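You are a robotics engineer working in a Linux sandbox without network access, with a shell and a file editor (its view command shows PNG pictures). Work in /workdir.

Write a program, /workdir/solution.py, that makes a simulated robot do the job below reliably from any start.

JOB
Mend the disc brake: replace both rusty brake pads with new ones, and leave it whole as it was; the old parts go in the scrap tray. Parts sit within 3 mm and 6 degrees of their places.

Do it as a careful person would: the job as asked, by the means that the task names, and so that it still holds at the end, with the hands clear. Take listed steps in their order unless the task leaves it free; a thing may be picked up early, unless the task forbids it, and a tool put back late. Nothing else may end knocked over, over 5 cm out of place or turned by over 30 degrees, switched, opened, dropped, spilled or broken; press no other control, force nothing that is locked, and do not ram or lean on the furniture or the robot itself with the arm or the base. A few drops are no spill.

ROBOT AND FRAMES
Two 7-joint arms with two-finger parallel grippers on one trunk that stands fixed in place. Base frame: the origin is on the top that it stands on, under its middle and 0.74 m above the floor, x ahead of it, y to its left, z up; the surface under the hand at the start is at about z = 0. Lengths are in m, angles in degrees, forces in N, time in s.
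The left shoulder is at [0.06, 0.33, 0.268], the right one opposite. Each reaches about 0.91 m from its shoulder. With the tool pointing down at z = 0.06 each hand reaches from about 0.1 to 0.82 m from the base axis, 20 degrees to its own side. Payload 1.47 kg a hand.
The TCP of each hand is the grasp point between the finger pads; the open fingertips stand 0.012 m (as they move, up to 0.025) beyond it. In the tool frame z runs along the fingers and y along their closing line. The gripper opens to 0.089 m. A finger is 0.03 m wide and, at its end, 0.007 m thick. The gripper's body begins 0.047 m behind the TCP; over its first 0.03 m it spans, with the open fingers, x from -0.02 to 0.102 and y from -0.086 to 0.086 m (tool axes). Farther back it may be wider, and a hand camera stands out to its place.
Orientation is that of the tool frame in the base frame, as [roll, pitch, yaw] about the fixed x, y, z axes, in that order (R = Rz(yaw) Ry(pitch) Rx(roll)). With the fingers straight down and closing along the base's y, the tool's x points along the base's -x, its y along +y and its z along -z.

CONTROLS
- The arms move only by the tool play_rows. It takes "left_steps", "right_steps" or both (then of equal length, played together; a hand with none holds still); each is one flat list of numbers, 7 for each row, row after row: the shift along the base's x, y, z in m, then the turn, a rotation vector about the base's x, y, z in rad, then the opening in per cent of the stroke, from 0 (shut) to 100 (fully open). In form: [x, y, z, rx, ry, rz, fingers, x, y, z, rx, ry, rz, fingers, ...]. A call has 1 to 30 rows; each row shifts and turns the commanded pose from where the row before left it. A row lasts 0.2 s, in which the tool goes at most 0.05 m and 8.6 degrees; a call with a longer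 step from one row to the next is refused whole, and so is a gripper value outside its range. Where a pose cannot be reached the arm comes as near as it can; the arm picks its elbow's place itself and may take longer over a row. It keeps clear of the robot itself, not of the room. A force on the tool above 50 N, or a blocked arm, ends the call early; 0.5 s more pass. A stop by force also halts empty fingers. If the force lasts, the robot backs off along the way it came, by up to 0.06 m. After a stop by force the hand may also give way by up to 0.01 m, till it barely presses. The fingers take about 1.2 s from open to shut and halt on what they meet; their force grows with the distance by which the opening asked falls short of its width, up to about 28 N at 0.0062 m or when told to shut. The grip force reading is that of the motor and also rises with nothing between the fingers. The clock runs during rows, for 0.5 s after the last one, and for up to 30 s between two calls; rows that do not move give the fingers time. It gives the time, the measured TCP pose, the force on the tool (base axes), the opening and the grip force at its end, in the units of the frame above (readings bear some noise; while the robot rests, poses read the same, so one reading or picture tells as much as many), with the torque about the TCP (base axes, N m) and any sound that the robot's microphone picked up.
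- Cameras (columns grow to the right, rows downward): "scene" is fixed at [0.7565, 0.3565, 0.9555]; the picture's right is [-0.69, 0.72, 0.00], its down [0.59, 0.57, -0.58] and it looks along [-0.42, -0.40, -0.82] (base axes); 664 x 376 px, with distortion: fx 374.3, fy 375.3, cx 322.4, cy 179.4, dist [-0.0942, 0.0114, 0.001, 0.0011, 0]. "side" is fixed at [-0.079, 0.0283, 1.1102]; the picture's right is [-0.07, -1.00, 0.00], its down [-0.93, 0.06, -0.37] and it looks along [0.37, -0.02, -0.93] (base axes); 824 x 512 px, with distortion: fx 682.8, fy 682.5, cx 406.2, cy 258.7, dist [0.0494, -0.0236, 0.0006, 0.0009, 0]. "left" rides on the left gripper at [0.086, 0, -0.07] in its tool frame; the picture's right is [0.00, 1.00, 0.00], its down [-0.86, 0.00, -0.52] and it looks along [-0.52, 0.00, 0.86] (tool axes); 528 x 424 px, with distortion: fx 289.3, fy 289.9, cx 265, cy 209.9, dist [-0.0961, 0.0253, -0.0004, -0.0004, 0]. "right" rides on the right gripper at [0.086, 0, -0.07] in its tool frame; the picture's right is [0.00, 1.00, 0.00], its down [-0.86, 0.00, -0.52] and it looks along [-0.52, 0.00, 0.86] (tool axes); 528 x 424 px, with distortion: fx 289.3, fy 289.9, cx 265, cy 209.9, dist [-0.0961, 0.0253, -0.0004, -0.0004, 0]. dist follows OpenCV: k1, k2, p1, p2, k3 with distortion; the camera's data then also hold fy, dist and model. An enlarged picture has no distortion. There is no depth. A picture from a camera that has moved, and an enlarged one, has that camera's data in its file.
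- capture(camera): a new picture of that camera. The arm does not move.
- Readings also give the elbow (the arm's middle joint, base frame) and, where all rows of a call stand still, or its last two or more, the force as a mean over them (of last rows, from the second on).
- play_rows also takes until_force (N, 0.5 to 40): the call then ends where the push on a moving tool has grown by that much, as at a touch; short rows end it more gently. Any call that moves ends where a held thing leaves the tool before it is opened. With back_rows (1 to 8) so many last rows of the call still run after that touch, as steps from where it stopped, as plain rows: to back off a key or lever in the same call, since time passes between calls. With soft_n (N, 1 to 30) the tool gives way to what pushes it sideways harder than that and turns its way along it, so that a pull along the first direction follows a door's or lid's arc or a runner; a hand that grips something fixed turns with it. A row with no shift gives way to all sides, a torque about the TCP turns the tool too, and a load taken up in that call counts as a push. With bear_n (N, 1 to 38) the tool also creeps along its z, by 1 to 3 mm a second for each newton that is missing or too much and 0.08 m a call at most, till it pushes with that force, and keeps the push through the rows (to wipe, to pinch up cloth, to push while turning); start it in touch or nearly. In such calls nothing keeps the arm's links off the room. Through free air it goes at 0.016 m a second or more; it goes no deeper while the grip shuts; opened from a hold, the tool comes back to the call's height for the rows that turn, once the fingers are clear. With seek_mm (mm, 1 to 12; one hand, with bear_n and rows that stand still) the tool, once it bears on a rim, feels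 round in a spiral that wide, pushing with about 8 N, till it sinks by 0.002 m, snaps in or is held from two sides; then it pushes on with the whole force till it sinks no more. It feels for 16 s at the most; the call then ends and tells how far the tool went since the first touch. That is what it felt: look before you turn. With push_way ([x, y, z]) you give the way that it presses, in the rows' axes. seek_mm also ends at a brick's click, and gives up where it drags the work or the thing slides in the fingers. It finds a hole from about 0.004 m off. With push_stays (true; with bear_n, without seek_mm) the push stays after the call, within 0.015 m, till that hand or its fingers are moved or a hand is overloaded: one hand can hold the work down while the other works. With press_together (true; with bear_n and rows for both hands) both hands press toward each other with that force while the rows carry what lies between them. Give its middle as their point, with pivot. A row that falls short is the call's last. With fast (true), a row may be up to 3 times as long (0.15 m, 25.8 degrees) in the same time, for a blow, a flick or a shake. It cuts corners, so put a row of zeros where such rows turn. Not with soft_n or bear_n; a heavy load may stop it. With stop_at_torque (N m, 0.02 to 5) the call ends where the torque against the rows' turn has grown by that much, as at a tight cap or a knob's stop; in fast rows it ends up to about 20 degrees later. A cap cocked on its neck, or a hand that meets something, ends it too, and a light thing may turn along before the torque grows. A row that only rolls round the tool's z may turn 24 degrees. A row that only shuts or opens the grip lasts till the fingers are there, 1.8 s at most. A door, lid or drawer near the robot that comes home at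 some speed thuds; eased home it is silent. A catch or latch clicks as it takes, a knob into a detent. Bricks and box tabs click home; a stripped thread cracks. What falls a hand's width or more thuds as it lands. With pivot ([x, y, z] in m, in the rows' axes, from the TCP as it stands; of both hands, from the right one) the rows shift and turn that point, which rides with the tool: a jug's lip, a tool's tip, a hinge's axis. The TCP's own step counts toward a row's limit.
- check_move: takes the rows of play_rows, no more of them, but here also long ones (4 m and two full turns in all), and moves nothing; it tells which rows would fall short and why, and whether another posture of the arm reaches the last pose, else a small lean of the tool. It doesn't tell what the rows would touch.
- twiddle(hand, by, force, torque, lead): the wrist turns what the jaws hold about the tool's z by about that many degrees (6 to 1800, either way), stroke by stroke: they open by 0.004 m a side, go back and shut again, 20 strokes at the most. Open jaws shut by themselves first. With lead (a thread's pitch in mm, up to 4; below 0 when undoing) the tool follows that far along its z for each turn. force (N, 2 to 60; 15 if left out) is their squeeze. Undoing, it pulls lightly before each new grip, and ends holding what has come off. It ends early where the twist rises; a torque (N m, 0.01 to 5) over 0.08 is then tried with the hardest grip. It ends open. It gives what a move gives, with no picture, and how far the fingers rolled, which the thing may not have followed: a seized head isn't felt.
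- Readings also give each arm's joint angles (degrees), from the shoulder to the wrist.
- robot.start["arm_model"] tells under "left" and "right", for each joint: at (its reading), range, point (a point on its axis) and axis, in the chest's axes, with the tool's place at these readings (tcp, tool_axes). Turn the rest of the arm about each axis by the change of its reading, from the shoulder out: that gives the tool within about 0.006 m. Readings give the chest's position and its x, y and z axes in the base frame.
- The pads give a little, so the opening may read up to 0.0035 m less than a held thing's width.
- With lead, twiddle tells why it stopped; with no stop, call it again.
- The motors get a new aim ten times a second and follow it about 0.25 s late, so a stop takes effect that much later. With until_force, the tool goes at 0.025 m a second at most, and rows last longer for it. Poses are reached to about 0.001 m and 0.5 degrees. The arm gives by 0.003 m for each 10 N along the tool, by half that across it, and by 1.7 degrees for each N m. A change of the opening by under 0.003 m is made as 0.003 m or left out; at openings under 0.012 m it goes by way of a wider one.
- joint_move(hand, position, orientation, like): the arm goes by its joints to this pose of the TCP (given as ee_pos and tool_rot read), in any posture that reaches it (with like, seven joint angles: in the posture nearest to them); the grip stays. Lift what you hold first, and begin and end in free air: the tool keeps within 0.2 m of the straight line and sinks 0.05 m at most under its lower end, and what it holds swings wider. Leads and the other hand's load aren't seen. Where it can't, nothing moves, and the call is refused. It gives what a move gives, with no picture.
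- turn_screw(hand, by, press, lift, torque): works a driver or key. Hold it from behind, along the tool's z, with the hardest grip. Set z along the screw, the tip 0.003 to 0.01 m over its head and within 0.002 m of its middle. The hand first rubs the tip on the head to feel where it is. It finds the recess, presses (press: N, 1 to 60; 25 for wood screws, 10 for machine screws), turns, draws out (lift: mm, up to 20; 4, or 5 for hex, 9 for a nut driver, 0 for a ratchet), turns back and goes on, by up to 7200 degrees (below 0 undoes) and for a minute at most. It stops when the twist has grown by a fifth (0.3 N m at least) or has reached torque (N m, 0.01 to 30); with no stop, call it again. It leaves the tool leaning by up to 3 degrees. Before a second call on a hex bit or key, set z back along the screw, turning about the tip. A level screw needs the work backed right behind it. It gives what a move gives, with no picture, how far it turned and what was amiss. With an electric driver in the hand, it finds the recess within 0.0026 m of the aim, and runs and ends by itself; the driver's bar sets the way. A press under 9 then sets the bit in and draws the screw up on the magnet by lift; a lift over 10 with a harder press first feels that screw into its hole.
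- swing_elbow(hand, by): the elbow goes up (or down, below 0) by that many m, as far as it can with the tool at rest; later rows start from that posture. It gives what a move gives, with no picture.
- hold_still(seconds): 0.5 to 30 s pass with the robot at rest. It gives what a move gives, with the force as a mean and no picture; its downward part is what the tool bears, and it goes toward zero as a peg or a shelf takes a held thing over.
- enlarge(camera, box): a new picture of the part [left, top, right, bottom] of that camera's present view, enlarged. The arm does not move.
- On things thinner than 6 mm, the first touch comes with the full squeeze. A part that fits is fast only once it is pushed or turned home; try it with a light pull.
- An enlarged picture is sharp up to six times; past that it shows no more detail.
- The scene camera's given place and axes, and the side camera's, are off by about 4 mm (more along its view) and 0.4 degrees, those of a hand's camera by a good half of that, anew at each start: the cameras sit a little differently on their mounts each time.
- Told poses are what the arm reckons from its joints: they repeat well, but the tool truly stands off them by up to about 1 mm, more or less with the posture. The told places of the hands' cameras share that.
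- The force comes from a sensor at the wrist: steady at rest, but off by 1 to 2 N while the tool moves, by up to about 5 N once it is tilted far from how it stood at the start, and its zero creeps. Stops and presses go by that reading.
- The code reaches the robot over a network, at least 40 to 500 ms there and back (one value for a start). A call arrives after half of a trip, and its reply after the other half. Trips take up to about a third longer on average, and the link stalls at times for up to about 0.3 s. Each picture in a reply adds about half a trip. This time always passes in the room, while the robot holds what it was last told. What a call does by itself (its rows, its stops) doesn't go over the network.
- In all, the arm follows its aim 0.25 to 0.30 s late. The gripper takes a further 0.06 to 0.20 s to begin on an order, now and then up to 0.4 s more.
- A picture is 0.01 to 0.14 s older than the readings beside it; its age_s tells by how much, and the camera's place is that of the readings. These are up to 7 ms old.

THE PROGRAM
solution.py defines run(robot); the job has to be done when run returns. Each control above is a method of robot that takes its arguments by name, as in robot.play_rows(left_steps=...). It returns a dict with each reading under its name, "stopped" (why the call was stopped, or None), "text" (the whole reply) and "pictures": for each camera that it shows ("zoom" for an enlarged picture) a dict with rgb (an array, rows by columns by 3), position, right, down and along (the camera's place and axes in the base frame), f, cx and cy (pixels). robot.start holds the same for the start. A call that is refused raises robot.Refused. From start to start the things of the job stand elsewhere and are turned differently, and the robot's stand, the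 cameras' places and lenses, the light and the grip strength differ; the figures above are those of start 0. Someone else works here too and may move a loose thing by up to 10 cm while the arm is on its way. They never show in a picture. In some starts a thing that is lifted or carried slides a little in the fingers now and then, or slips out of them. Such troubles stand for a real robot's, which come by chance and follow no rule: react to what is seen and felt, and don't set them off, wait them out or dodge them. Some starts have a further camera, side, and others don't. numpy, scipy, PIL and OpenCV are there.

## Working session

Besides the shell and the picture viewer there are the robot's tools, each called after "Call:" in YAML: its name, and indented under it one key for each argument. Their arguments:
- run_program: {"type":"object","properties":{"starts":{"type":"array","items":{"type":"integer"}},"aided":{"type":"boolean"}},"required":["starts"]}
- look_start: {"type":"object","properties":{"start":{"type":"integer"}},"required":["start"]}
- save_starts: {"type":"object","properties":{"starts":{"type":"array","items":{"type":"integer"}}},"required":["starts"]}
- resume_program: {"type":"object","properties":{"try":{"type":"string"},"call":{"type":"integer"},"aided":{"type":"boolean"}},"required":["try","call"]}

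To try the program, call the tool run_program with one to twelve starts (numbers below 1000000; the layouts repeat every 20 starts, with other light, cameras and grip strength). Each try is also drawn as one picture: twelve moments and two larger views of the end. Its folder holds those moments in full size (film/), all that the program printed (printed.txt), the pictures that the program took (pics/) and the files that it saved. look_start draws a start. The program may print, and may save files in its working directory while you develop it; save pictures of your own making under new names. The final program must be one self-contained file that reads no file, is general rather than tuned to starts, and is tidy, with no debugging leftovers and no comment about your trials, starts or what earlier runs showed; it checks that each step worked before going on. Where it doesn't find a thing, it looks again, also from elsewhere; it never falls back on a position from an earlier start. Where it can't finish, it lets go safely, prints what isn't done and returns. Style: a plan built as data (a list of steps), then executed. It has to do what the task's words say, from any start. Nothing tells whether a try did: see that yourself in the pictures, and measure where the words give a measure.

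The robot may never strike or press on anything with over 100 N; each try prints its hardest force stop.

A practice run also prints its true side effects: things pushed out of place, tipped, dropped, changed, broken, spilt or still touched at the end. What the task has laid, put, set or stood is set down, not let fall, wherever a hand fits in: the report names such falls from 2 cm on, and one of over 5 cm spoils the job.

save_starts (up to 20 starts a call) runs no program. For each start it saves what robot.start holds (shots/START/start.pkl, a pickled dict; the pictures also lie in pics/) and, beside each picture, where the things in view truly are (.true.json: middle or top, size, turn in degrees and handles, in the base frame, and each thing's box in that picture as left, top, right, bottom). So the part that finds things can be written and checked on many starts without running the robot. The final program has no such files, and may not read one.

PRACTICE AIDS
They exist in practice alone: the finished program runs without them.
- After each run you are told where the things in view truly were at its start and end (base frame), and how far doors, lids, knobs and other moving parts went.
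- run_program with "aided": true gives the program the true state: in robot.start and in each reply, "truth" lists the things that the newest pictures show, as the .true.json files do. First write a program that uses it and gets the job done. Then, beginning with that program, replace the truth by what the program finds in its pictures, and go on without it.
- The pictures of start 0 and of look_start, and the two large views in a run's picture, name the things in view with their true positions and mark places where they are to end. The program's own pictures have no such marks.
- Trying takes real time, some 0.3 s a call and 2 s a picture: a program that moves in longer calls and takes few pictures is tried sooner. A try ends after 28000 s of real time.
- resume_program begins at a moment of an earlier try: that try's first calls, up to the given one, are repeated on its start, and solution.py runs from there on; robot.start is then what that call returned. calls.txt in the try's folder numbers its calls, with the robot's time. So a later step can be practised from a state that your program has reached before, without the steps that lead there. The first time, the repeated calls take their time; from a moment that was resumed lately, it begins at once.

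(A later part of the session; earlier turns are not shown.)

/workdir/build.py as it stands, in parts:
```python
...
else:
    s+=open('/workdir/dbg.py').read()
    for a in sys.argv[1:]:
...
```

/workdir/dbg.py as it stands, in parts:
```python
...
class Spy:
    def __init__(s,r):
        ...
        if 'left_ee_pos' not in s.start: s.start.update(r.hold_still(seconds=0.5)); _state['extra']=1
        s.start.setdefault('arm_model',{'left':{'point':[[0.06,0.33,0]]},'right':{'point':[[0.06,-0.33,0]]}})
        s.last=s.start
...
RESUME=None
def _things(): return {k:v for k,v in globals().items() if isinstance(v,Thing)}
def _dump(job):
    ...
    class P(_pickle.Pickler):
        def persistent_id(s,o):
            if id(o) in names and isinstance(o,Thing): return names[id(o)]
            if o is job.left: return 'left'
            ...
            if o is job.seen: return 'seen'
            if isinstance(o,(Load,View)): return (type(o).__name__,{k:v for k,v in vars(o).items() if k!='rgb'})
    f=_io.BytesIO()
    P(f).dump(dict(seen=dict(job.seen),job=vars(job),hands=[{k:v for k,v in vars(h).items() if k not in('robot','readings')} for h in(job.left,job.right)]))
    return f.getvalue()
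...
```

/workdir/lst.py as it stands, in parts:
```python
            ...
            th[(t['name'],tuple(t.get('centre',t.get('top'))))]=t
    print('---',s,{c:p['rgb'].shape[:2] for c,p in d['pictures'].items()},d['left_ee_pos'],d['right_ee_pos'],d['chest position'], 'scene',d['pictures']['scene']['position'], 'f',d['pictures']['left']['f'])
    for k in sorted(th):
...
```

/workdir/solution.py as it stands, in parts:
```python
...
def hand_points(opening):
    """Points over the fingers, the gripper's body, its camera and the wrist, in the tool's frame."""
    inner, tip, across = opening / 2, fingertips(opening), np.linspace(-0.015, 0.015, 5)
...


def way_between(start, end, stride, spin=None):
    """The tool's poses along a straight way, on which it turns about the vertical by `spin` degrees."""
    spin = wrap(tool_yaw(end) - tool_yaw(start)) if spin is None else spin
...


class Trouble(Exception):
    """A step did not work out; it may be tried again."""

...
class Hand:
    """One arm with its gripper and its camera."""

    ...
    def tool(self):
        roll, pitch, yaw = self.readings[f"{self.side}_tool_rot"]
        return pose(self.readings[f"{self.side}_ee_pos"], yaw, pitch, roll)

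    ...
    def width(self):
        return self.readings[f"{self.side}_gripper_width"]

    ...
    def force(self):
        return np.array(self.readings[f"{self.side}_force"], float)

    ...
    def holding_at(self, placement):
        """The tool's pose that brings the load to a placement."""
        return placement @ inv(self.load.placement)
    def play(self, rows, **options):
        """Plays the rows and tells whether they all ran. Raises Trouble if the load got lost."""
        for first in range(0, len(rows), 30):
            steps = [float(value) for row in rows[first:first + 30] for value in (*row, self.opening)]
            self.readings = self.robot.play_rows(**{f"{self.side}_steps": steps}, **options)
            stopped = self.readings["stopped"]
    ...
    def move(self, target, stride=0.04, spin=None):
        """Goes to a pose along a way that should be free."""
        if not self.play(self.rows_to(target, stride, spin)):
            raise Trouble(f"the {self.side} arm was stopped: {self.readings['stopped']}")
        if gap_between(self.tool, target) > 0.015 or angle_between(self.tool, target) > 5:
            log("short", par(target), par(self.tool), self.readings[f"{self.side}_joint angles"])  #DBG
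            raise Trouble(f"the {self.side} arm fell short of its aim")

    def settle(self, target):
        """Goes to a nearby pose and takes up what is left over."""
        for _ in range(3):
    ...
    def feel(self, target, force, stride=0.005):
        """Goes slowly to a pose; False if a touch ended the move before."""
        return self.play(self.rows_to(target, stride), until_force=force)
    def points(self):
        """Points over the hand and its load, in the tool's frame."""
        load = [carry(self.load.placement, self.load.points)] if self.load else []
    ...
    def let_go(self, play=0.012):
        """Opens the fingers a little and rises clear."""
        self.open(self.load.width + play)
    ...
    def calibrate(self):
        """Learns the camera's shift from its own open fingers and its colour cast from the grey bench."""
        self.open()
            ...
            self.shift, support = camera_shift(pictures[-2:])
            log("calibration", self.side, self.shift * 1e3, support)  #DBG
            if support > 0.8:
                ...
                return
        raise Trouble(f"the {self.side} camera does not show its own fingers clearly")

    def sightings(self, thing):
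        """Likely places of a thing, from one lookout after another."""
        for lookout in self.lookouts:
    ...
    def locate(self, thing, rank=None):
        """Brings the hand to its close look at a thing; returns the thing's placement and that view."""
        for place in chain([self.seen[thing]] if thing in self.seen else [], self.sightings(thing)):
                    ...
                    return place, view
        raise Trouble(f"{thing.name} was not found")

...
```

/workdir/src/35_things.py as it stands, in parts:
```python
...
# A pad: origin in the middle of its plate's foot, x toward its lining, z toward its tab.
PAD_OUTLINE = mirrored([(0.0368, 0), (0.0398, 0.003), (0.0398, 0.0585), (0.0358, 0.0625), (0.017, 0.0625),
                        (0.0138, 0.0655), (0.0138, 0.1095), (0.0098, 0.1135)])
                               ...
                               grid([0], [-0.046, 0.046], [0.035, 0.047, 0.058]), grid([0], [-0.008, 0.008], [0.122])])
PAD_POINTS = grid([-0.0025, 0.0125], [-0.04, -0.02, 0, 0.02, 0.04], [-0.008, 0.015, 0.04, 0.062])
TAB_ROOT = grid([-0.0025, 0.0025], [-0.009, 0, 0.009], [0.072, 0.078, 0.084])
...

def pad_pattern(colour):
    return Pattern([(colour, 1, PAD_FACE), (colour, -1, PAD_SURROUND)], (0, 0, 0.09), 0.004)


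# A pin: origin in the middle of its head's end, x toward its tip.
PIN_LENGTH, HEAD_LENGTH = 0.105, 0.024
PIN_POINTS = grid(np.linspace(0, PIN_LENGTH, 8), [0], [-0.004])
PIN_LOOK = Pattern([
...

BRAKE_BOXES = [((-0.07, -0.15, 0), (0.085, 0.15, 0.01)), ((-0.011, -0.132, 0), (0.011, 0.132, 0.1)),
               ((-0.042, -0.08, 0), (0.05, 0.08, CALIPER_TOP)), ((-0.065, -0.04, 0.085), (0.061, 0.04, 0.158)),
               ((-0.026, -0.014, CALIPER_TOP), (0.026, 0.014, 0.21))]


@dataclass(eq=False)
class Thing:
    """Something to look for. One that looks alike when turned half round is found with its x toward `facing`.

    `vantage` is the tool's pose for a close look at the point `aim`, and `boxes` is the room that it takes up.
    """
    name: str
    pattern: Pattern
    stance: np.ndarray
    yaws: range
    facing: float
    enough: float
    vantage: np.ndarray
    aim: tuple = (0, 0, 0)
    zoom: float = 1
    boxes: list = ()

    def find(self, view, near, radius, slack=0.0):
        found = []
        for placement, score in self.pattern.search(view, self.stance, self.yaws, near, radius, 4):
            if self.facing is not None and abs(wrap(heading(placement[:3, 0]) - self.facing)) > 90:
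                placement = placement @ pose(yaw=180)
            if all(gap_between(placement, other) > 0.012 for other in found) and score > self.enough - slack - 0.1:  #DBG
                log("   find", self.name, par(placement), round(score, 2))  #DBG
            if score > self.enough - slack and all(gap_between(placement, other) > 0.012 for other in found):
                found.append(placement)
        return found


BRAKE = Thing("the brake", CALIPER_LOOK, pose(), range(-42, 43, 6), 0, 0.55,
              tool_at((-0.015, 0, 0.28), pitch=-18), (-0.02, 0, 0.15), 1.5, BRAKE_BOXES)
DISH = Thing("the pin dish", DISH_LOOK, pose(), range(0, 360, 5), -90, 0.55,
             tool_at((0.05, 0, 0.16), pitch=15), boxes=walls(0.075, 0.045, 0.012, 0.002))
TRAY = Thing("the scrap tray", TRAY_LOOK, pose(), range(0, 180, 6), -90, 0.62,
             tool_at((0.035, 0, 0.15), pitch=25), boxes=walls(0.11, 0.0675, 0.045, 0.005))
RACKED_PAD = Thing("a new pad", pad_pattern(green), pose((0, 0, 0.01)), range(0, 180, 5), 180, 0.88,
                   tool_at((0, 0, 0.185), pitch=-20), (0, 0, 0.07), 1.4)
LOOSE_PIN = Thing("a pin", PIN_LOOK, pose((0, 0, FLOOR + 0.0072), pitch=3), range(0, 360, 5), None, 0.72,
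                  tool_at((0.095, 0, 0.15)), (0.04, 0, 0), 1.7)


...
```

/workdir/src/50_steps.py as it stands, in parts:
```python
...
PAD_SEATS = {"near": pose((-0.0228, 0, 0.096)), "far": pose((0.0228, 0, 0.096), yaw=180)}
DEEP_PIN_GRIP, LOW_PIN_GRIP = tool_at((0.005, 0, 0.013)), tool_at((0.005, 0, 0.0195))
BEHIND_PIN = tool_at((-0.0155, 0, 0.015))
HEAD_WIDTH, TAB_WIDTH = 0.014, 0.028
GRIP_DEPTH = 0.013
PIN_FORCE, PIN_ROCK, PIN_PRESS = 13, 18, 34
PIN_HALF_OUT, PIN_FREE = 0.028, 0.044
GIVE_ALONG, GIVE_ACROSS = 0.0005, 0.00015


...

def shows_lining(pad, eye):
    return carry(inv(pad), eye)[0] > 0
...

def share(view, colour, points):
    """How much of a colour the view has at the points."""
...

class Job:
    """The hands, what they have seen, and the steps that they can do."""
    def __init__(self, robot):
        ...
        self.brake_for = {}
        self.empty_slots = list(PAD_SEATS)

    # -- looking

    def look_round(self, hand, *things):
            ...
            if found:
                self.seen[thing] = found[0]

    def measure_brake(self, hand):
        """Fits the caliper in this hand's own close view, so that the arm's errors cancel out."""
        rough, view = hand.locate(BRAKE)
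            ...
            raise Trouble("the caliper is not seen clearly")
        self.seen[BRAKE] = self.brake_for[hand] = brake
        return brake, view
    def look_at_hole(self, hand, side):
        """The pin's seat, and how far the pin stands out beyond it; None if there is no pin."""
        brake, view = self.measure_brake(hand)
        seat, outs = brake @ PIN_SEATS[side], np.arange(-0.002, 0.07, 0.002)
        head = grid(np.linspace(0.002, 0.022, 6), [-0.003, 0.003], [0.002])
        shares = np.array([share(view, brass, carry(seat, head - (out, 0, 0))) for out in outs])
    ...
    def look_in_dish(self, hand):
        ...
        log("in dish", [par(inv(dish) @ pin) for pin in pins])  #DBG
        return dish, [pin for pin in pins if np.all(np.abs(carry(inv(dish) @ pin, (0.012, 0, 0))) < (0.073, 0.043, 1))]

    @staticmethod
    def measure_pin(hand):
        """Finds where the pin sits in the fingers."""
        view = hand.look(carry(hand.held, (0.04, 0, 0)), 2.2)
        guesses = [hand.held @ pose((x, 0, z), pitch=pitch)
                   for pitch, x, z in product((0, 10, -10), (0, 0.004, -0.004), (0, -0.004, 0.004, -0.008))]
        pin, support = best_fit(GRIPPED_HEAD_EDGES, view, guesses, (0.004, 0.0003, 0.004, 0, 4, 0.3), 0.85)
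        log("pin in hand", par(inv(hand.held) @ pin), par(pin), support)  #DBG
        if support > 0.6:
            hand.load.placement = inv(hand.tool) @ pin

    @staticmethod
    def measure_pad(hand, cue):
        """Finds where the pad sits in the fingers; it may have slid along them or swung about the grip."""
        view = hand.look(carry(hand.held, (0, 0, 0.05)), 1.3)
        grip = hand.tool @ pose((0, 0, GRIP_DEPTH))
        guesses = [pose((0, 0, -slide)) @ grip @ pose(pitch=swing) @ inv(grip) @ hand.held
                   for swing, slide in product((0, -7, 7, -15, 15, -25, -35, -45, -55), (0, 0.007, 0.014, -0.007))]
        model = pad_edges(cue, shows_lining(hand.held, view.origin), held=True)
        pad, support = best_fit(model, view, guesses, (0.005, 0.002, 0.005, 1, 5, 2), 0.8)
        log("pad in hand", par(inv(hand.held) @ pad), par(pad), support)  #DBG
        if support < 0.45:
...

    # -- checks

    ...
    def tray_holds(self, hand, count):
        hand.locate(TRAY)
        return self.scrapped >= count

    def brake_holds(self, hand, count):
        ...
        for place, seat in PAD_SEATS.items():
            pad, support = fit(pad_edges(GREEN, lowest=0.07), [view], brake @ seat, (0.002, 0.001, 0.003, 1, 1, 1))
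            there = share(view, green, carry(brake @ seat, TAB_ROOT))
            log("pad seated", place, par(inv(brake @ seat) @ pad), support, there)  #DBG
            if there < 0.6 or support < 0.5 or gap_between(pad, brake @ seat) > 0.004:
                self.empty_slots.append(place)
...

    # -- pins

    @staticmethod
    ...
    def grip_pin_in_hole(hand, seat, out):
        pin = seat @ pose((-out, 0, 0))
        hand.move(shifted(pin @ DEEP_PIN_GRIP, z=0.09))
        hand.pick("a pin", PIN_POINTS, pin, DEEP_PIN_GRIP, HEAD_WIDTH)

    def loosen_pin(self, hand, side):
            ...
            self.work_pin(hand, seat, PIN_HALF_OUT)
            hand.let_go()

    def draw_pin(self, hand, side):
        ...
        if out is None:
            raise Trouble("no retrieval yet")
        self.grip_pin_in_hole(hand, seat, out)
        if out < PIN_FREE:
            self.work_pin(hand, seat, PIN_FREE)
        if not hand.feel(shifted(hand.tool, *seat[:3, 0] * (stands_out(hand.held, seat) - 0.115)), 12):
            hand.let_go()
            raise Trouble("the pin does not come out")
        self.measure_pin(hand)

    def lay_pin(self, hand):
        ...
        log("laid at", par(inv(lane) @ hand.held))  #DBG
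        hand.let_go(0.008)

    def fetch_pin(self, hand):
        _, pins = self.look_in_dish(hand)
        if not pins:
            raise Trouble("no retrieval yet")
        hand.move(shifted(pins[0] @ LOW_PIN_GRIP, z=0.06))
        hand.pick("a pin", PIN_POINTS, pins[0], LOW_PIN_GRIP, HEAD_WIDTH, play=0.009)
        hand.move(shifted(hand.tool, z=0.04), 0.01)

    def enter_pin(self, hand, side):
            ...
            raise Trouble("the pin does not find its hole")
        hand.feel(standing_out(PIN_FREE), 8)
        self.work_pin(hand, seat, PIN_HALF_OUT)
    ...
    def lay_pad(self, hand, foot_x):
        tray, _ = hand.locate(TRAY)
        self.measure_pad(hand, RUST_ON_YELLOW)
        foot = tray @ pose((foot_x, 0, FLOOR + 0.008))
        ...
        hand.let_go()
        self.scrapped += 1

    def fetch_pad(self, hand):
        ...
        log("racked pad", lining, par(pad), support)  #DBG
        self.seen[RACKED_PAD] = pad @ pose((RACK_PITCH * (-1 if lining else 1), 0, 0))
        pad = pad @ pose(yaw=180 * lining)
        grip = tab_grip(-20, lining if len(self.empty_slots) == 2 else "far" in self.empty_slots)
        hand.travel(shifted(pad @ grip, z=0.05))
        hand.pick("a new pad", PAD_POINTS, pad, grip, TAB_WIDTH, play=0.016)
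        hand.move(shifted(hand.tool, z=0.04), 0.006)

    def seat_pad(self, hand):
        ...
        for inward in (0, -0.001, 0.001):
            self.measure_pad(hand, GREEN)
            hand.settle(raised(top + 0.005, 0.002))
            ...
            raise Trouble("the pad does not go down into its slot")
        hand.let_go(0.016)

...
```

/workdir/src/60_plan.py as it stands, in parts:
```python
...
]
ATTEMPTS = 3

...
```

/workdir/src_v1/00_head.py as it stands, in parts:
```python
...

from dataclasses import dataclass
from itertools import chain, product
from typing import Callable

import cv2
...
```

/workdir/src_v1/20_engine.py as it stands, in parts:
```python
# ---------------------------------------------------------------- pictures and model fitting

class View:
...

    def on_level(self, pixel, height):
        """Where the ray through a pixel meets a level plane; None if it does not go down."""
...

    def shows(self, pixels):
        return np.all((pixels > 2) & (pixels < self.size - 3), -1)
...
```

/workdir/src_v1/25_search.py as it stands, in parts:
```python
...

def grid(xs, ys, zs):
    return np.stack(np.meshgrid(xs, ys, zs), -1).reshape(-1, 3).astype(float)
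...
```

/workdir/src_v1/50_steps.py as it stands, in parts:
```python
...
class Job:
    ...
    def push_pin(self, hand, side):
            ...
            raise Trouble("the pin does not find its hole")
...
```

View /workdir/v/a.png

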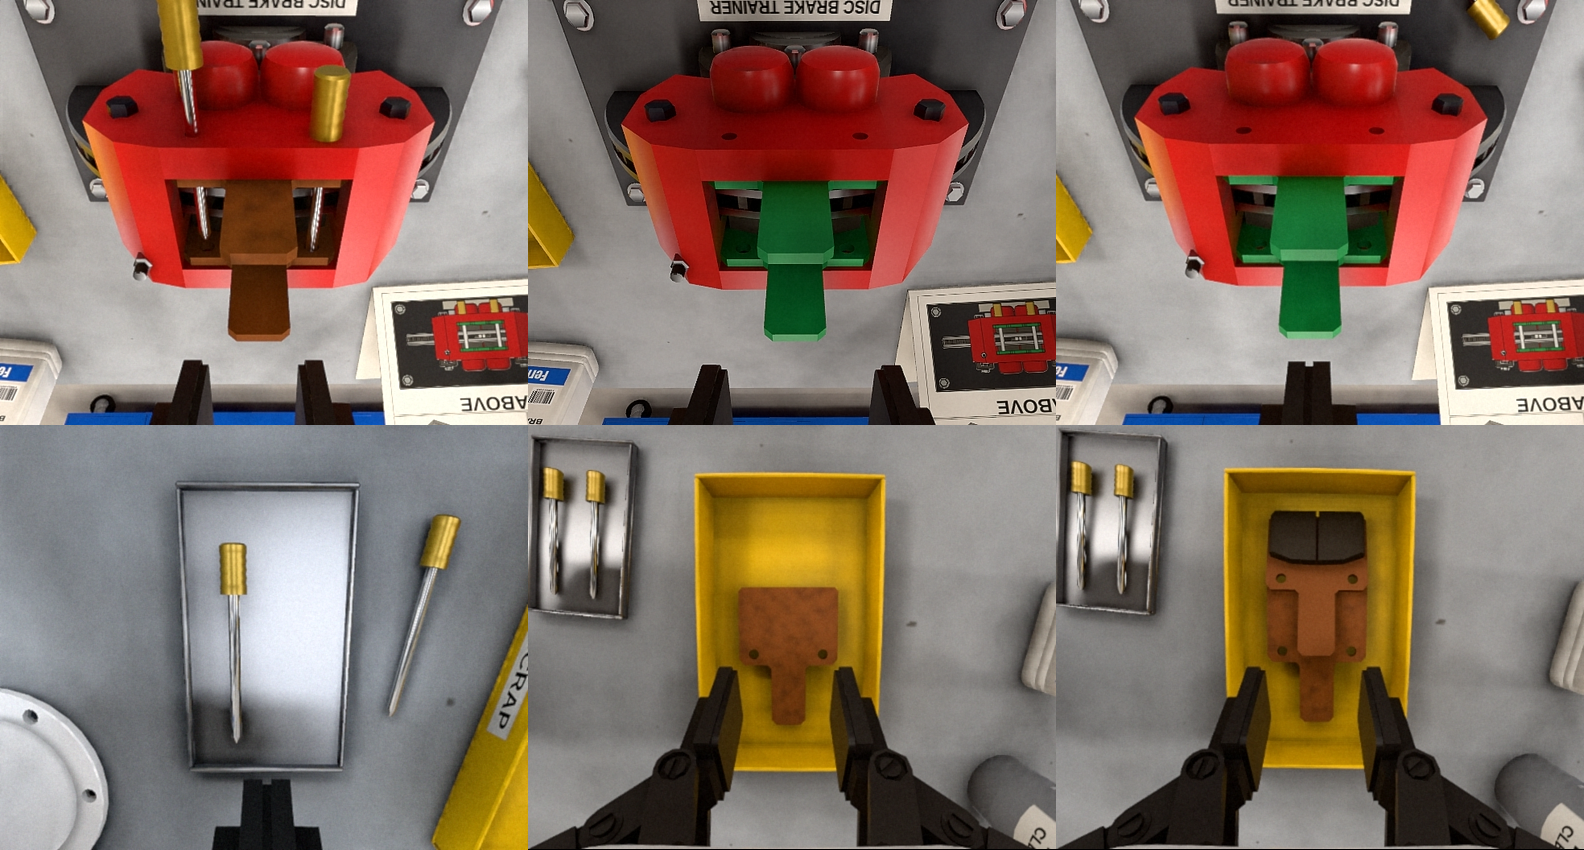

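```bash
cd /workdir && cp -r src src_v2 && python3 - <<'EOF'
s=open('src/25_search.py').read()
a=s.index('@dataclass\nclass Pattern'); b=s.index('def grid(')
s=s[:a]+'''@dataclass
class Pattern:
    """How a thing looks. Each layer is (mask, weight, points); `anchor` is a point on the first layer's colour."""
    layers: list
    anchor: tuple
    step: float

    def looks(self, views, point):
        """Each view with its masks, blurred to suit the pattern's step at that point."""
        looks = []
        for view in views:
            blur = max(0.7, 0.4 * self.step * view.focal[0] / np.linalg.norm(view.origin - point))
            looks.append((view, {mask: cv2.GaussianBlur(mask(view), (0, 0), blur) for mask, _, _ in self.layers}))
        return looks

    def scores(self, looks, placement, shifts=np.zeros((1, 3))):
        """How well the pictures agree with the placement at each of the shifts: 1 at best, 0 for nothing."""
        total = 0
        for (view, masks), (mask, weight, points) in product(looks, self.layers):
            pixels = view.project(carry(placement, points) + shifts[:, None])
            total = total + weight * np.where(view.shows(pixels), sample(masks[mask], pixels), 0.3).mean(1)
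        return total / len(looks)

    def polish(self, looks, placement, axes):
        """Climbs the score by ever smaller shifts along (0 to 2) and turns about (3 to 5) the base's axes."""
        moves = np.diag([self.step] * 3 + [min(0.15, 20 * self.step)] * 3)[axes]
        score = self.scores(looks, placement)[0]
        for size in (1, 1, 1, 0.5, 0.5, 0.5, 0.25, 0.25, 0.125):
            for move in np.concatenate([moves, -moves]) * size:
                middle = pose(carry(placement, self.anchor))
                trial = middle @ twist(move) @ inv(middle) @ placement
                trial_score = self.scores(looks, trial)[0]
                if trial_score > score:
                    placement, score = trial, trial_score
        return placement, score

    def search(self, views, turns, heights, near, radius, count):
        """The best placements, with their scores, for any of the turns and any of the anchor's heights.

        Given one height, the thing stays level; given more, it is free to settle any way up.
        """
        span = np.arange(-radius, radius, self.step)
        spots = grid(span + near[0], span + near[1], heights)
        looks = self.looks(views, (near[0], near[1], np.mean(heights)))
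        for view, masks in looks:
            pixels = view.project(spots)
            spots = spots[view.shows(pixels) & (sample(masks[self.layers[0][0]], pixels) > 0.3)]
        if not len(spots):
            return []
        turns = [shifted(turn, *-carry(turn, self.anchor)) for turn in turns]
        table = np.array([self.scores(looks, turn, spots) for turn in turns])
        found = []
        while len(found) < count and table.max() > 0:
            turn, spot = np.unravel_index(table.argmax(), table.shape)
            axes = [0, 1, 5] if len(heights) == 1 else list(range(6))
            found.append(self.polish(looks, shifted(turns[turn], *spots[spot]), axes))
            table[:, np.linalg.norm(spots - spots[spot], axis=1) < 0.013] = 0
        return sorted(found, key=lambda entry: -entry[1])


def share(view, colour, points):
    """How much of a colour the view has at the points."""
    return sample(colour(view), view.project(points)).mean()


'''+s[b:]
a=s.index('def grid('); gridtxt=s[a:]; s=s[:a]
open('src/25_search.py','w').write(s)
g=open('src/10_geometry.py').read()
open('src/10_geometry.py','w').write(g+gridtxt)
s=open('src/20_engine.py').read()
a=s.index('    def on_level'); b=s.index('    def shows(')
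open('src/20_engine.py','w').write(s[:a]+s[b:])

s=open('src/35_things.py').read()
s=s.replace('''def pad_pattern(colour):
    return Pattern([(colour, 1, PAD_FACE), (colour, -1, PAD_SURROUND)], (0, 0, 0.09), 0.004)
''','''def pad_pattern(colour, step=0.004):
    return Pattern([(colour, 1, PAD_FACE), (colour, -1, PAD_SURROUND)], (0, 0, 0.09), step)
''')
s=s.replace('''PAD_POINTS = grid([-0.0025, 0.0125], [-0.04, -0.02, 0, 0.02, 0.04], [-0.008, 0.015, 0.04, 0.062])''',
'''PAD_POINTS = grid([-0.0025, 0.0125], [-0.04, -0.02, 0, 0.02, 0.04], [0, 0.02, 0.04, 0.062])''')
a=s.index('BRAKE_BOXES = ')
s=s[:a]+'''BRAKE_BOXES = [((-0.07, -0.15, 0), (0.085, 0.15, 0.01)), ((-0.011, -0.132, 0), (0.011, 0.132, 0.1)),
               ((-0.042, -0.08, 0.07), (0.042, 0.08, CALIPER_TOP)), ((-0.065, -0.04, 0.085), (0.061, 0.04, 0.158)),
               ((-0.04, -0.06, 0), (0.085, 0.06, 0.085))]


@dataclass(eq=False)
class Thing:
    """Something that stands on the bench. `boxes` is the room that it takes up.

    It is looked for by its pattern, in its stance turned by any of the yaws; if it looks alike when turned half
    round, it is found with its x toward `facing`. `vantage` is the tool's pose for a close look at the point `aim`.
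    """
    name: str
    boxes: list = ()
    pattern: Pattern = None
    enough: float = 1
    stance: np.ndarray = field(default_factory=pose)
    yaws: range = range(0, 180, 5)
    facing: float = None
    vantage: np.ndarray = None
    aim: tuple = (0, 0, 0)
    zoom: float = 1

    def faced(self, placement):
        backward = self.facing is not None and abs(wrap(heading(placement[:3, 0]) - self.facing)) > 90
        return placement @ pose(yaw=180 * backward)

    def find(self, view, near, radius, slack=0.0, count=4):
        turns, height = [pose(yaw=yaw) @ self.stance for yaw in self.yaws], carry(self.stance, self.pattern.anchor)[2]
        found = []
        for placement, score in self.pattern.search([view], turns, [height], near, radius, count):
            if all(gap_between(placement, other) > 0.012 for other in found) and score > self.enough - slack - 0.1:  #DBG
                log("   find", self.name, par(placement), round(score, 2))  #DBG
            if score > self.enough - slack and all(gap_between(placement, other) > 0.012 for other in found):
                found.append(self.faced(placement))
        return found


BRAKE = Thing("the brake", BRAKE_BOXES, CALIPER_LOOK, 0.55, yaws=range(-42, 43, 6),
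              vantage=tool_at((-0.04, 0, 0.275), pitch=-8), aim=(-0.045, 0, 0.15), zoom=1.5)
DISH = Thing("the pin dish", walls(0.075, 0.045, 0.012, 0.002), DISH_LOOK, 0.55, yaws=range(0, 360, 5), facing=-90,
             vantage=tool_at((0.05, 0, 0.16), pitch=15))
TRAY = Thing("the scrap tray", walls(0.11, 0.0675, 0.045, 0.005), TRAY_LOOK, 0.62, facing=-90,
             vantage=tool_at((0.035, 0, 0.15), pitch=25))
RACKED_PAD = Thing("a new pad", (), pad_pattern(green), 0.88, pose((0, 0, 0.01)), facing=180,
                   vantage=tool_at((0, 0, 0.185), pitch=-20), aim=(0, 0, 0.07), zoom=1.4)
LYING_PIN = Thing("a pin", (), PIN_LOOK, 0.72, pose((0, 0, FLOOR + 0.0072), pitch=3), range(0, 360, 5))
RACK = Thing("the pad holder", [((-0.066, -0.066, 0), (0.066, 0.066, 0.006)), ((-0.05, -0.05, 0), (0.05, 0.05, 0.028))])
TABS = Thing("the tabs over the caliper", [((-0.026, -0.014, CALIPER_TOP), (0.026, 0.014, 0.21))])


def clearance(seen, points, ignoring=()):
    """The least distance from the points to the things seen; below 0 inside one of them."""
    least = np.inf
    for thing, placement in seen.items():
        local = carry(inv(placement), points)
        for low, high in () if thing in ignoring else thing.boxes:
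            beyond = np.maximum(low - local, local - high)
            least = min(least, (np.linalg.norm(np.maximum(beyond, 0), axis=1) + np.minimum(beyond.max(1), 0)).min())
    return least


# ---------------------------------------------------------------- the parts and the ways to grip them

STROKE = 0.089
GRIP_DEPTH = 0.013


def fingertips(opening):
    """How far the fingers reach beyond the TCP."""
    return 0.0245 - 0.0125 * (opening / STROKE) ** 2


@dataclass(eq=False)
class Grip:
    """The tool's pose in a part's frame, the part's width there, and how much wider the fingers open for it.

    The fingers may go `deeper` where there is room. A `makeshift` grip only serves to shift the part.
    """
    tool: np.ndarray
    width: float
    play: float
    deeper: float = 0
    makeshift: bool = False


def tab_grip(pitch, turned=False):
    """A grip on a pad's tab, with the camera on the side of the pad's back, or of its lining if `turned`."""
    return Grip(tool_at((0, 0, TAB_MIDDLE), 180 * turned, pitch) @ pose((0, 0, -GRIP_DEPTH)), TAB_WIDTH, 0.016)


def tip_grip(at, yaw, pitch, width, play, deeper, makeshift):
    """A grip with the lowest part of the fingertips at a point of the part."""
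    corner = 0.011 * np.sign(pitch) * (abs(pitch) < 60)
    return Grip(tool_at(at, yaw, pitch) @ pose((corner, 0, -fingertips(width))), width, play, deeper, makeshift)


DEEP_PIN_GRIP = Grip(tool_at((0.005, 0, 0.013)), HEAD_WIDTH, 0.012)
DISH_PIN_GRIP = Grip(tool_at((0.005, 0, 0.0195)), HEAD_WIDTH, 0.009)
FALLEN_PIN_GRIPS = [tip_grip((0.005, 0, -0.003), 0, 0, HEAD_WIDTH, 0.01, 0.007, False)] + [
    tip_grip(at, yaw + flip, pitch, width, 0.008, 0.005, True)
    for (at, yaw, width), flip, pitch in product((((0.012, 0, -0.003), 0, HEAD_WIDTH), ((0.05, 0, 0), 0, SHANK_WIDTH),
                                                  ((0.088, 0, 0.001), 0, SHANK_WIDTH)), (0, 180), (0, -15, -30, 15, 30))
] + [tip_grip((0.012, y, 0.004), yaw, pitch, HEAD_LENGTH, 0.01, 0.003, True)
     for (y, pitch), yaw in product(((0.011, 0), (-0.011, 0), (0, -15), (0, -30), (0, 15), (0, 30)), (90, -90))]
FALLEN_PAD_GRIPS = [
    Grip(tool_at((0, 0, z), flip, pitch) @ pose((0, 0, -fingertips(width))), width, play, 0.012, width > TAB_WIDTH)
    for (z, width, play), flip, pitch in product(((TAB_MIDDLE, TAB_WIDTH, 0.016), (0.03, PAD_WIDTH, 0.009)),
                                                 (0, 180), range(-135, 136, 15))]


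@dataclass(eq=False)
class Part:
    """Something that is carried, with points over its body, and how to find and grip it should it fall.

    `glimpse` shows where it may lie; `pattern` is then tried there in all of the `turns` and `heights`.
    """
    name: str
    points: np.ndarray
    glimpse: Thing
    pattern: Pattern
    enough: float
    turns: list
    heights: np.ndarray
    grips: list


def pad_part(name, colour):
    patch = Pattern([(colour, 1, grid([-0.007, 0.007], [-0.007, 0.007], [0]))], (0, 0, 0), 0.008)
    turns = [pose(yaw=way, pitch=tilt) @ pose(yaw=yaw, pitch=90) for tilt, ways in ((0, 1), (25, 6), (50, 10), (75, 12))
             for way in np.arange(ways) * 360 / ways for yaw in range(0, 360, 15)]
    return Part(name, PAD_POINTS, Thing(name, (), patch, 0.7, pose((0, 0, 0.02)), range(1)), pad_pattern(colour, 0.007),
                0.6, turns, np.arange(0.005, 0.25, 0.02), FALLEN_PAD_GRIPS)


RUSTY_PAD, NEW_PAD = pad_part("a rusty pad", rusty), pad_part("a new pad", green)
PIN = Part("a pin", PIN_POINTS, LYING_PIN, PIN_LOOK, 0.6,
           [pose(yaw=yaw, pitch=pitch) for yaw, pitch in product(range(0, 360, 5), (3, 15, -10))],
           np.arange(0.007, 0.04, 0.006), FALLEN_PIN_GRIPS)


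'''
s=s.replace('''PAD_OUTLINE = mirrored''','''PAD_WIDTH, TAB_WIDTH, TAB_MIDDLE = 0.0796, 0.028, 0.0935
PAD_OUTLINE = mirrored''',1).replace('''PIN_LENGTH, HEAD_LENGTH = 0.105, 0.024''','''PIN_LENGTH, HEAD_LENGTH, HEAD_WIDTH, SHANK_WIDTH = 0.105, 0.024, 0.014, 0.0055''')
s=s.replace("PIN_POINTS = grid(np.linspace(0, PIN_LENGTH, 8), [0], [-0.004])","PIN_POINTS = np.concatenate([grid([0, HEAD_LENGTH], [0], [-0.007]), grid(np.linspace(0.04, PIN_LENGTH, 6), [0], [-0.003])])")
open('src/35_things.py','w').write(s)
s=open('src/00_head.py').read()
open('src/00_head.py','w').write(s.replace("import dataclass","import dataclass, field").replace("from typing import Callable\n",""))
EOF
cat > src/40_hands.py <<'EOF'
# ---------------------------------------------------------------- the hands

WRIST = (0, 0, -0.247)
LOWEST_PASSAGE = 0.135
APPROACH = pose((0, 0, -0.04))


def hand_points(opening):
    """Points over the fingers, the gripper's body, its camera and the wrist, in the tool's frame."""
    inner, tip, across = opening / 2, fingertips(opening), np.linspace(-0.015, 0.015, 5)
    rounds = [np.insert(circle(0.05, 12), 2, z, 1) for z in np.arange(-0.09, -0.3, -0.03)]
    return np.concatenate([
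        grid([-0.011, 0, 0.011], np.outer([-1, 1], inner + np.array([0, 0.0035, 0.007])), [tip]),
        grid(across, np.outer([-1, 1], inner + np.array([0, 0.004, 0.008])), [tip - 0.005, tip - 0.014]),
        grid(across, [-inner - 0.012, inner + 0.012], [tip - 0.025]),
        grid([-0.015, 0.015], [-inner - 0.025, inner + 0.025], [tip - 0.045]),
        grid([-0.02, 0.02], np.linspace(-1, 1, 7) * (0.05 + 0.4 * opening), [-0.047, -0.07]),
        grid([0.05, 0.075, 0.102], [-0.025, 0, 0.025], [-0.047, -0.07, -0.1]), *rounds])


def way_between(start, end, stride, spin=None, sweep=8):
    """The tool's poses along a straight way, on which it turns about the vertical by `spin` degrees."""
    spin = wrap(tool_yaw(end) - tool_yaw(start)) if spin is None else spin
    lean = Rotation.from_matrix((inv(pose(yaw=spin) @ start) @ end)[:3, :3]).as_rotvec()
    count = 1 + int(max(gap_between(start, end) / stride, (abs(spin) + np.degrees(np.linalg.norm(lean))) / sweep))
    turn, shift = shifted(start, *-start[:3, 3]), (end - start)[:3, 3]
    return [pose(start[:3, 3] + shift * part, spin * part) @ turn @ twist((0, 0, 0, *lean * part))
            for part in np.linspace(0, 1, count + 1)]


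def rows_along(way):
    return [(*(after - before)[:3, 3], *Rotation.from_matrix((after @ inv(before))[:3, :3]).as_rotvec())
            for before, after in zip(way, way[1:])]


class Trouble(Exception):
    """A step did not work out; it may be tried again."""


@dataclass
class Load:
    """The part that a hand holds, its grip on it, and where the part sits in the tool's frame."""
    part: Part
    grip: Grip
    placement: np.ndarray


class Hand:
    """One arm with its gripper and its camera."""

    def __init__(self, robot, side, seen):
        self.robot, self.side, self.seen = robot, side, seen
        self.outward = 1 if side == "left" else -1
        self.readings = robot.start
        self.shoulder = np.add(robot.start["chest position"], robot.start["arm_model"][side]["point"][0])
        self.opening = 100
        self.load, self.lost_at = None, None
        self.lens, self.shift, self.gain = None, np.zeros(3), np.ones(3)
        self.rest = tool_at((0.28, 0.46 * self.outward, 0.42), 50 * self.outward, 10)
        self.lookouts = [tool_at((x, y * self.outward, z), yaw * self.outward, pitch) for x, y, z, yaw, pitch in (
            (0.32, 0.22, 0.4, 0, 20), (0.36, 0.36, 0.36, 20, 20), (0.33, 0.04, 0.36, 0, 15),
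            (0.36, 0.25, 0.36, 90, 20), (0.3, 0.2, 0.36, 0, 35), (0.5, 0.2, 0.38, 0, 20),
            (0.5, -0.05, 0.38, 0, 20), (0.3, -0.12, 0.36, 0, 20))]

    @property
    def tool(self):
        roll, pitch, yaw = self.readings[f"{self.side}_tool_rot"]
        return pose(self.readings[f"{self.side}_ee_pos"], yaw, pitch, roll)

    @property
    def width(self):
        return self.readings[f"{self.side}_gripper_width"]

    @property
    def force(self):
        return np.array(self.readings[f"{self.side}_force"], float)

    @property
    def held(self):
        return self.tool @ self.load.placement

    def holding_at(self, placement):
        """The tool's pose that brings the load to a placement."""
        return placement @ inv(self.load.placement)

    def points(self):
        """Points over the hand and its load, in the tool's frame."""
        load = [carry(self.load.placement, self.load.part.points)] if self.load else []
        return np.concatenate([hand_points(self.width), *load])

    # -- moving

    def steps(self, rows):
        return {f"{self.side}_steps": [float(value) for row in rows for value in (*row, self.opening)]}

    def play(self, rows, **options):
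        """Plays the rows and tells whether they all ran. Raises Trouble if the load got lost."""
        for first in range(0, len(rows), 30):
            before = self.tool
            self.readings = self.robot.play_rows(**self.steps(rows[first:first + 30]), **options)
            stopped = self.readings["stopped"]
            if self.load and stopped:
                self.readings = self.robot.hold_still(seconds=0.5)
            if self.load and self.width < 0.6 * self.load.grip.width:
                log("LOST", self.load.part.name, par(self.held), stopped)  #DBG
                part, last = self.load.part, (self.tool if stopped else before) @ self.load.placement
                self.load, self.lost_at = None, carry(last, part.points.mean(0))
                raise Trouble(f"{part.name} slipped out of the fingers")
            if stopped:
                return False
        return True

    def rows_to(self, target, stride, spin=None):
        return rows_along(way_between(self.tool, target, stride, spin))

    def move(self, target, stride=0.04, spin=None):
        """Goes to a pose along a way that should be free."""
        if not self.play(self.rows_to(target, stride, spin)):
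            raise Trouble(f"the {self.side} arm was stopped: {self.readings['stopped']}")
        if gap_between(self.tool, target) > 0.015 or angle_between(self.tool, target) > 5:
            log("short", par(target), par(self.tool), self.readings[f"{self.side}_joint angles"])  #DBG
            raise Trouble(f"the {self.side} arm fell short of its aim")

    def settle(self, target):
        """Goes to a nearby pose and takes up what is left over."""
        for _ in range(3):
            self.move(target, 0.02)
            if gap_between(self.tool, target) < 0.0005 and angle_between(self.tool, target) < 0.3:
                return

    def feel(self, target, force, stride=0.005):
        """Goes slowly to a pose; False if a touch ended the move before."""
        return self.play(self.rows_to(target, stride), until_force=force)

    def bearing(self, tool):
        return heading(carry(tool, WRIST) - self.shoulder)

    def wound(self, tool, least=-5):
        """How far the last joint stands from its one end, in degrees, with the tool at a pose."""
        return wrap(self.outward * (tool_yaw(tool) - self.bearing(tool)), least)

    def route(self, target):
        """The legs, as (pose, spin), up, across and down to a pose: no higher than need be, and turning the way
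        that the wrist allows."""
        winding = self.wound(target) - self.wound(self.tool, self.readings[f"{self.side}_joint angles"][6])
        spin = self.bearing(target) - self.bearing(self.tool) + self.outward * winding
        if gap_between(self.tool, target) < 0.03 and angle_between(self.tool, target) + abs(spin) < 20:
            return [(target, spin)]
        floor = LOWEST_PASSAGE if BRAKE in self.seen else 0.23
        for height in np.arange(0.165, 0.37, 0.02):
            start, end = (shifted(tool, z=max(0, height - tool[2, 3])) for tool in (self.tool, target))
            points = np.concatenate([carry(tool, self.points()) for tool in way_between(start, end, 0.015, spin)])
            if points[:, 2].min() > floor and clearance(self.seen, points) > 0.02:
                break
        rise, sink = gap_between(self.tool, start) > 0.003, gap_between(end, target) > 0.003
        return [(start, 0)] * int(rise) + [(end, spin)] + [(target, 0)] * int(sink)

    def travel(self, target):
        for tool, spin in self.route(target):
            self.move(tool, spin=spin)

    def reaches(self, target):
        way = [self.tool]
        for tool, spin in self.route(target):
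            way += way_between(way[-1], tool, 0.1, spin, 30)[1:]
        return "every row is in reach" in self.robot.check_move(**self.steps(rows_along(way)[:30]))["text"]

    # -- gripping

    def open(self, width=STROKE):
        self.load, self.opening = None, 100 * min(1, width / STROKE)
        self.play([np.zeros(6)])

    def let_go(self):
        """Opens the fingers a little and rises clear."""
        self.open(self.load.grip.width + self.load.grip.play)
        self.move(shifted(self.tool, z=0.045), 0.015)

    def pick(self, part, placement, grip):
        """Feels its way round a part from nearby and grips it."""
        target, opening = placement @ grip.tool, min(STROKE, grip.width + grip.play)
        self.open(opening)
        self.settle(target @ APPROACH)
        if not self.feel(target @ pose((0, 0, grip.deeper)), 5, 0.003):
            log("touched", par(inv(target) @ self.tool))  #DBG
            if (inv(target) @ self.tool)[2, 3] < -0.002 - grip.deeper / 2:
                self.move(target @ APPROACH, 0.01)
                raise Trouble(f"the fingers met something on their way to {part.name}")
            self.move(self.tool @ pose((0, 0, fingertips(opening) - fingertips(grip.width) - 0.0007)))
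        elif not grip.deeper:
            self.settle(target)
        self.open(0)
        if abs(self.width - grip.width) > 0.003:
            log("gripped width", self.width)  #DBG
            self.open(max(grip.width, self.width) + grip.play)
            self.move(target @ APPROACH, 0.01)
            raise Trouble(f"the fingers did not get hold of {part.name}")
        self.load, self.lost_at = Load(part, grip, inv(self.tool) @ placement), None

    # -- looking

    def picture(self, point=None, zoom=1):
        if zoom == 1:
            return self.robot.capture(camera=self.side)["pictures"][self.side]
        half = self.lens.size / zoom / 2
        middle = np.clip(self.lens.project(carry(inv(self.tool), point)), half, self.lens.size - half)
        box = [int(value) for value in (*(middle - half), *(middle + half))]
        return self.robot.enlarge(camera=self.side, box=box)["pictures"]["zoom"]

    def look(self, point=None, zoom=1):
        return View(self.picture(point, zoom), self.shift, self.gain)

    def calibrate(self):
        """Learns the camera's shift from its own open fingers and its colour cast from the grey bench."""
        self.open()
        pictures = []
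        for lookout in self.lookouts:
            self.travel(lookout)
            pictures.append(self.picture())
            self.shift, support = camera_shift(pictures[-2:])
            log("calibration", self.side, self.shift * 1e3, support)  #DBG
            if support > 0.8:
                grey = np.median(pictures[0]["rgb"][:250].reshape(-1, 3), 0)
                self.lens, self.gain = View(on_tool(pictures[0])), grey.mean() / grey
                return
        raise Trouble(f"the {self.side} camera does not show its own fingers clearly")

    def overhead(self, point, aside=0.0):
        """The tool's pose, high above everything, with its camera over a point or `aside` of it."""
        yaw = heading(np.subtract(point, self.shoulder)) + 40 * self.outward
        return pose((point[0], point[1], 0), yaw) @ tool_at((0.05, aside, 0.31), pitch=22)

    def sightings(self, thing, first=(), count=2):
        """Likely places of a thing, from one lookout after another."""
        for lookout in chain(first, self.lookouts):
            if self.reaches(lookout):
                self.travel(lookout)
                yield from thing.find(self.look(), lookout[:3, 3], 0.4, 0.18, 2 * count)[:count]

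    def locate(self, thing):
        """Brings the hand to its close look at a thing; returns the thing's placement and that view."""
        for place in chain([self.seen[thing]] if thing in self.seen else [], self.sightings(thing)):
            for _ in range(3):
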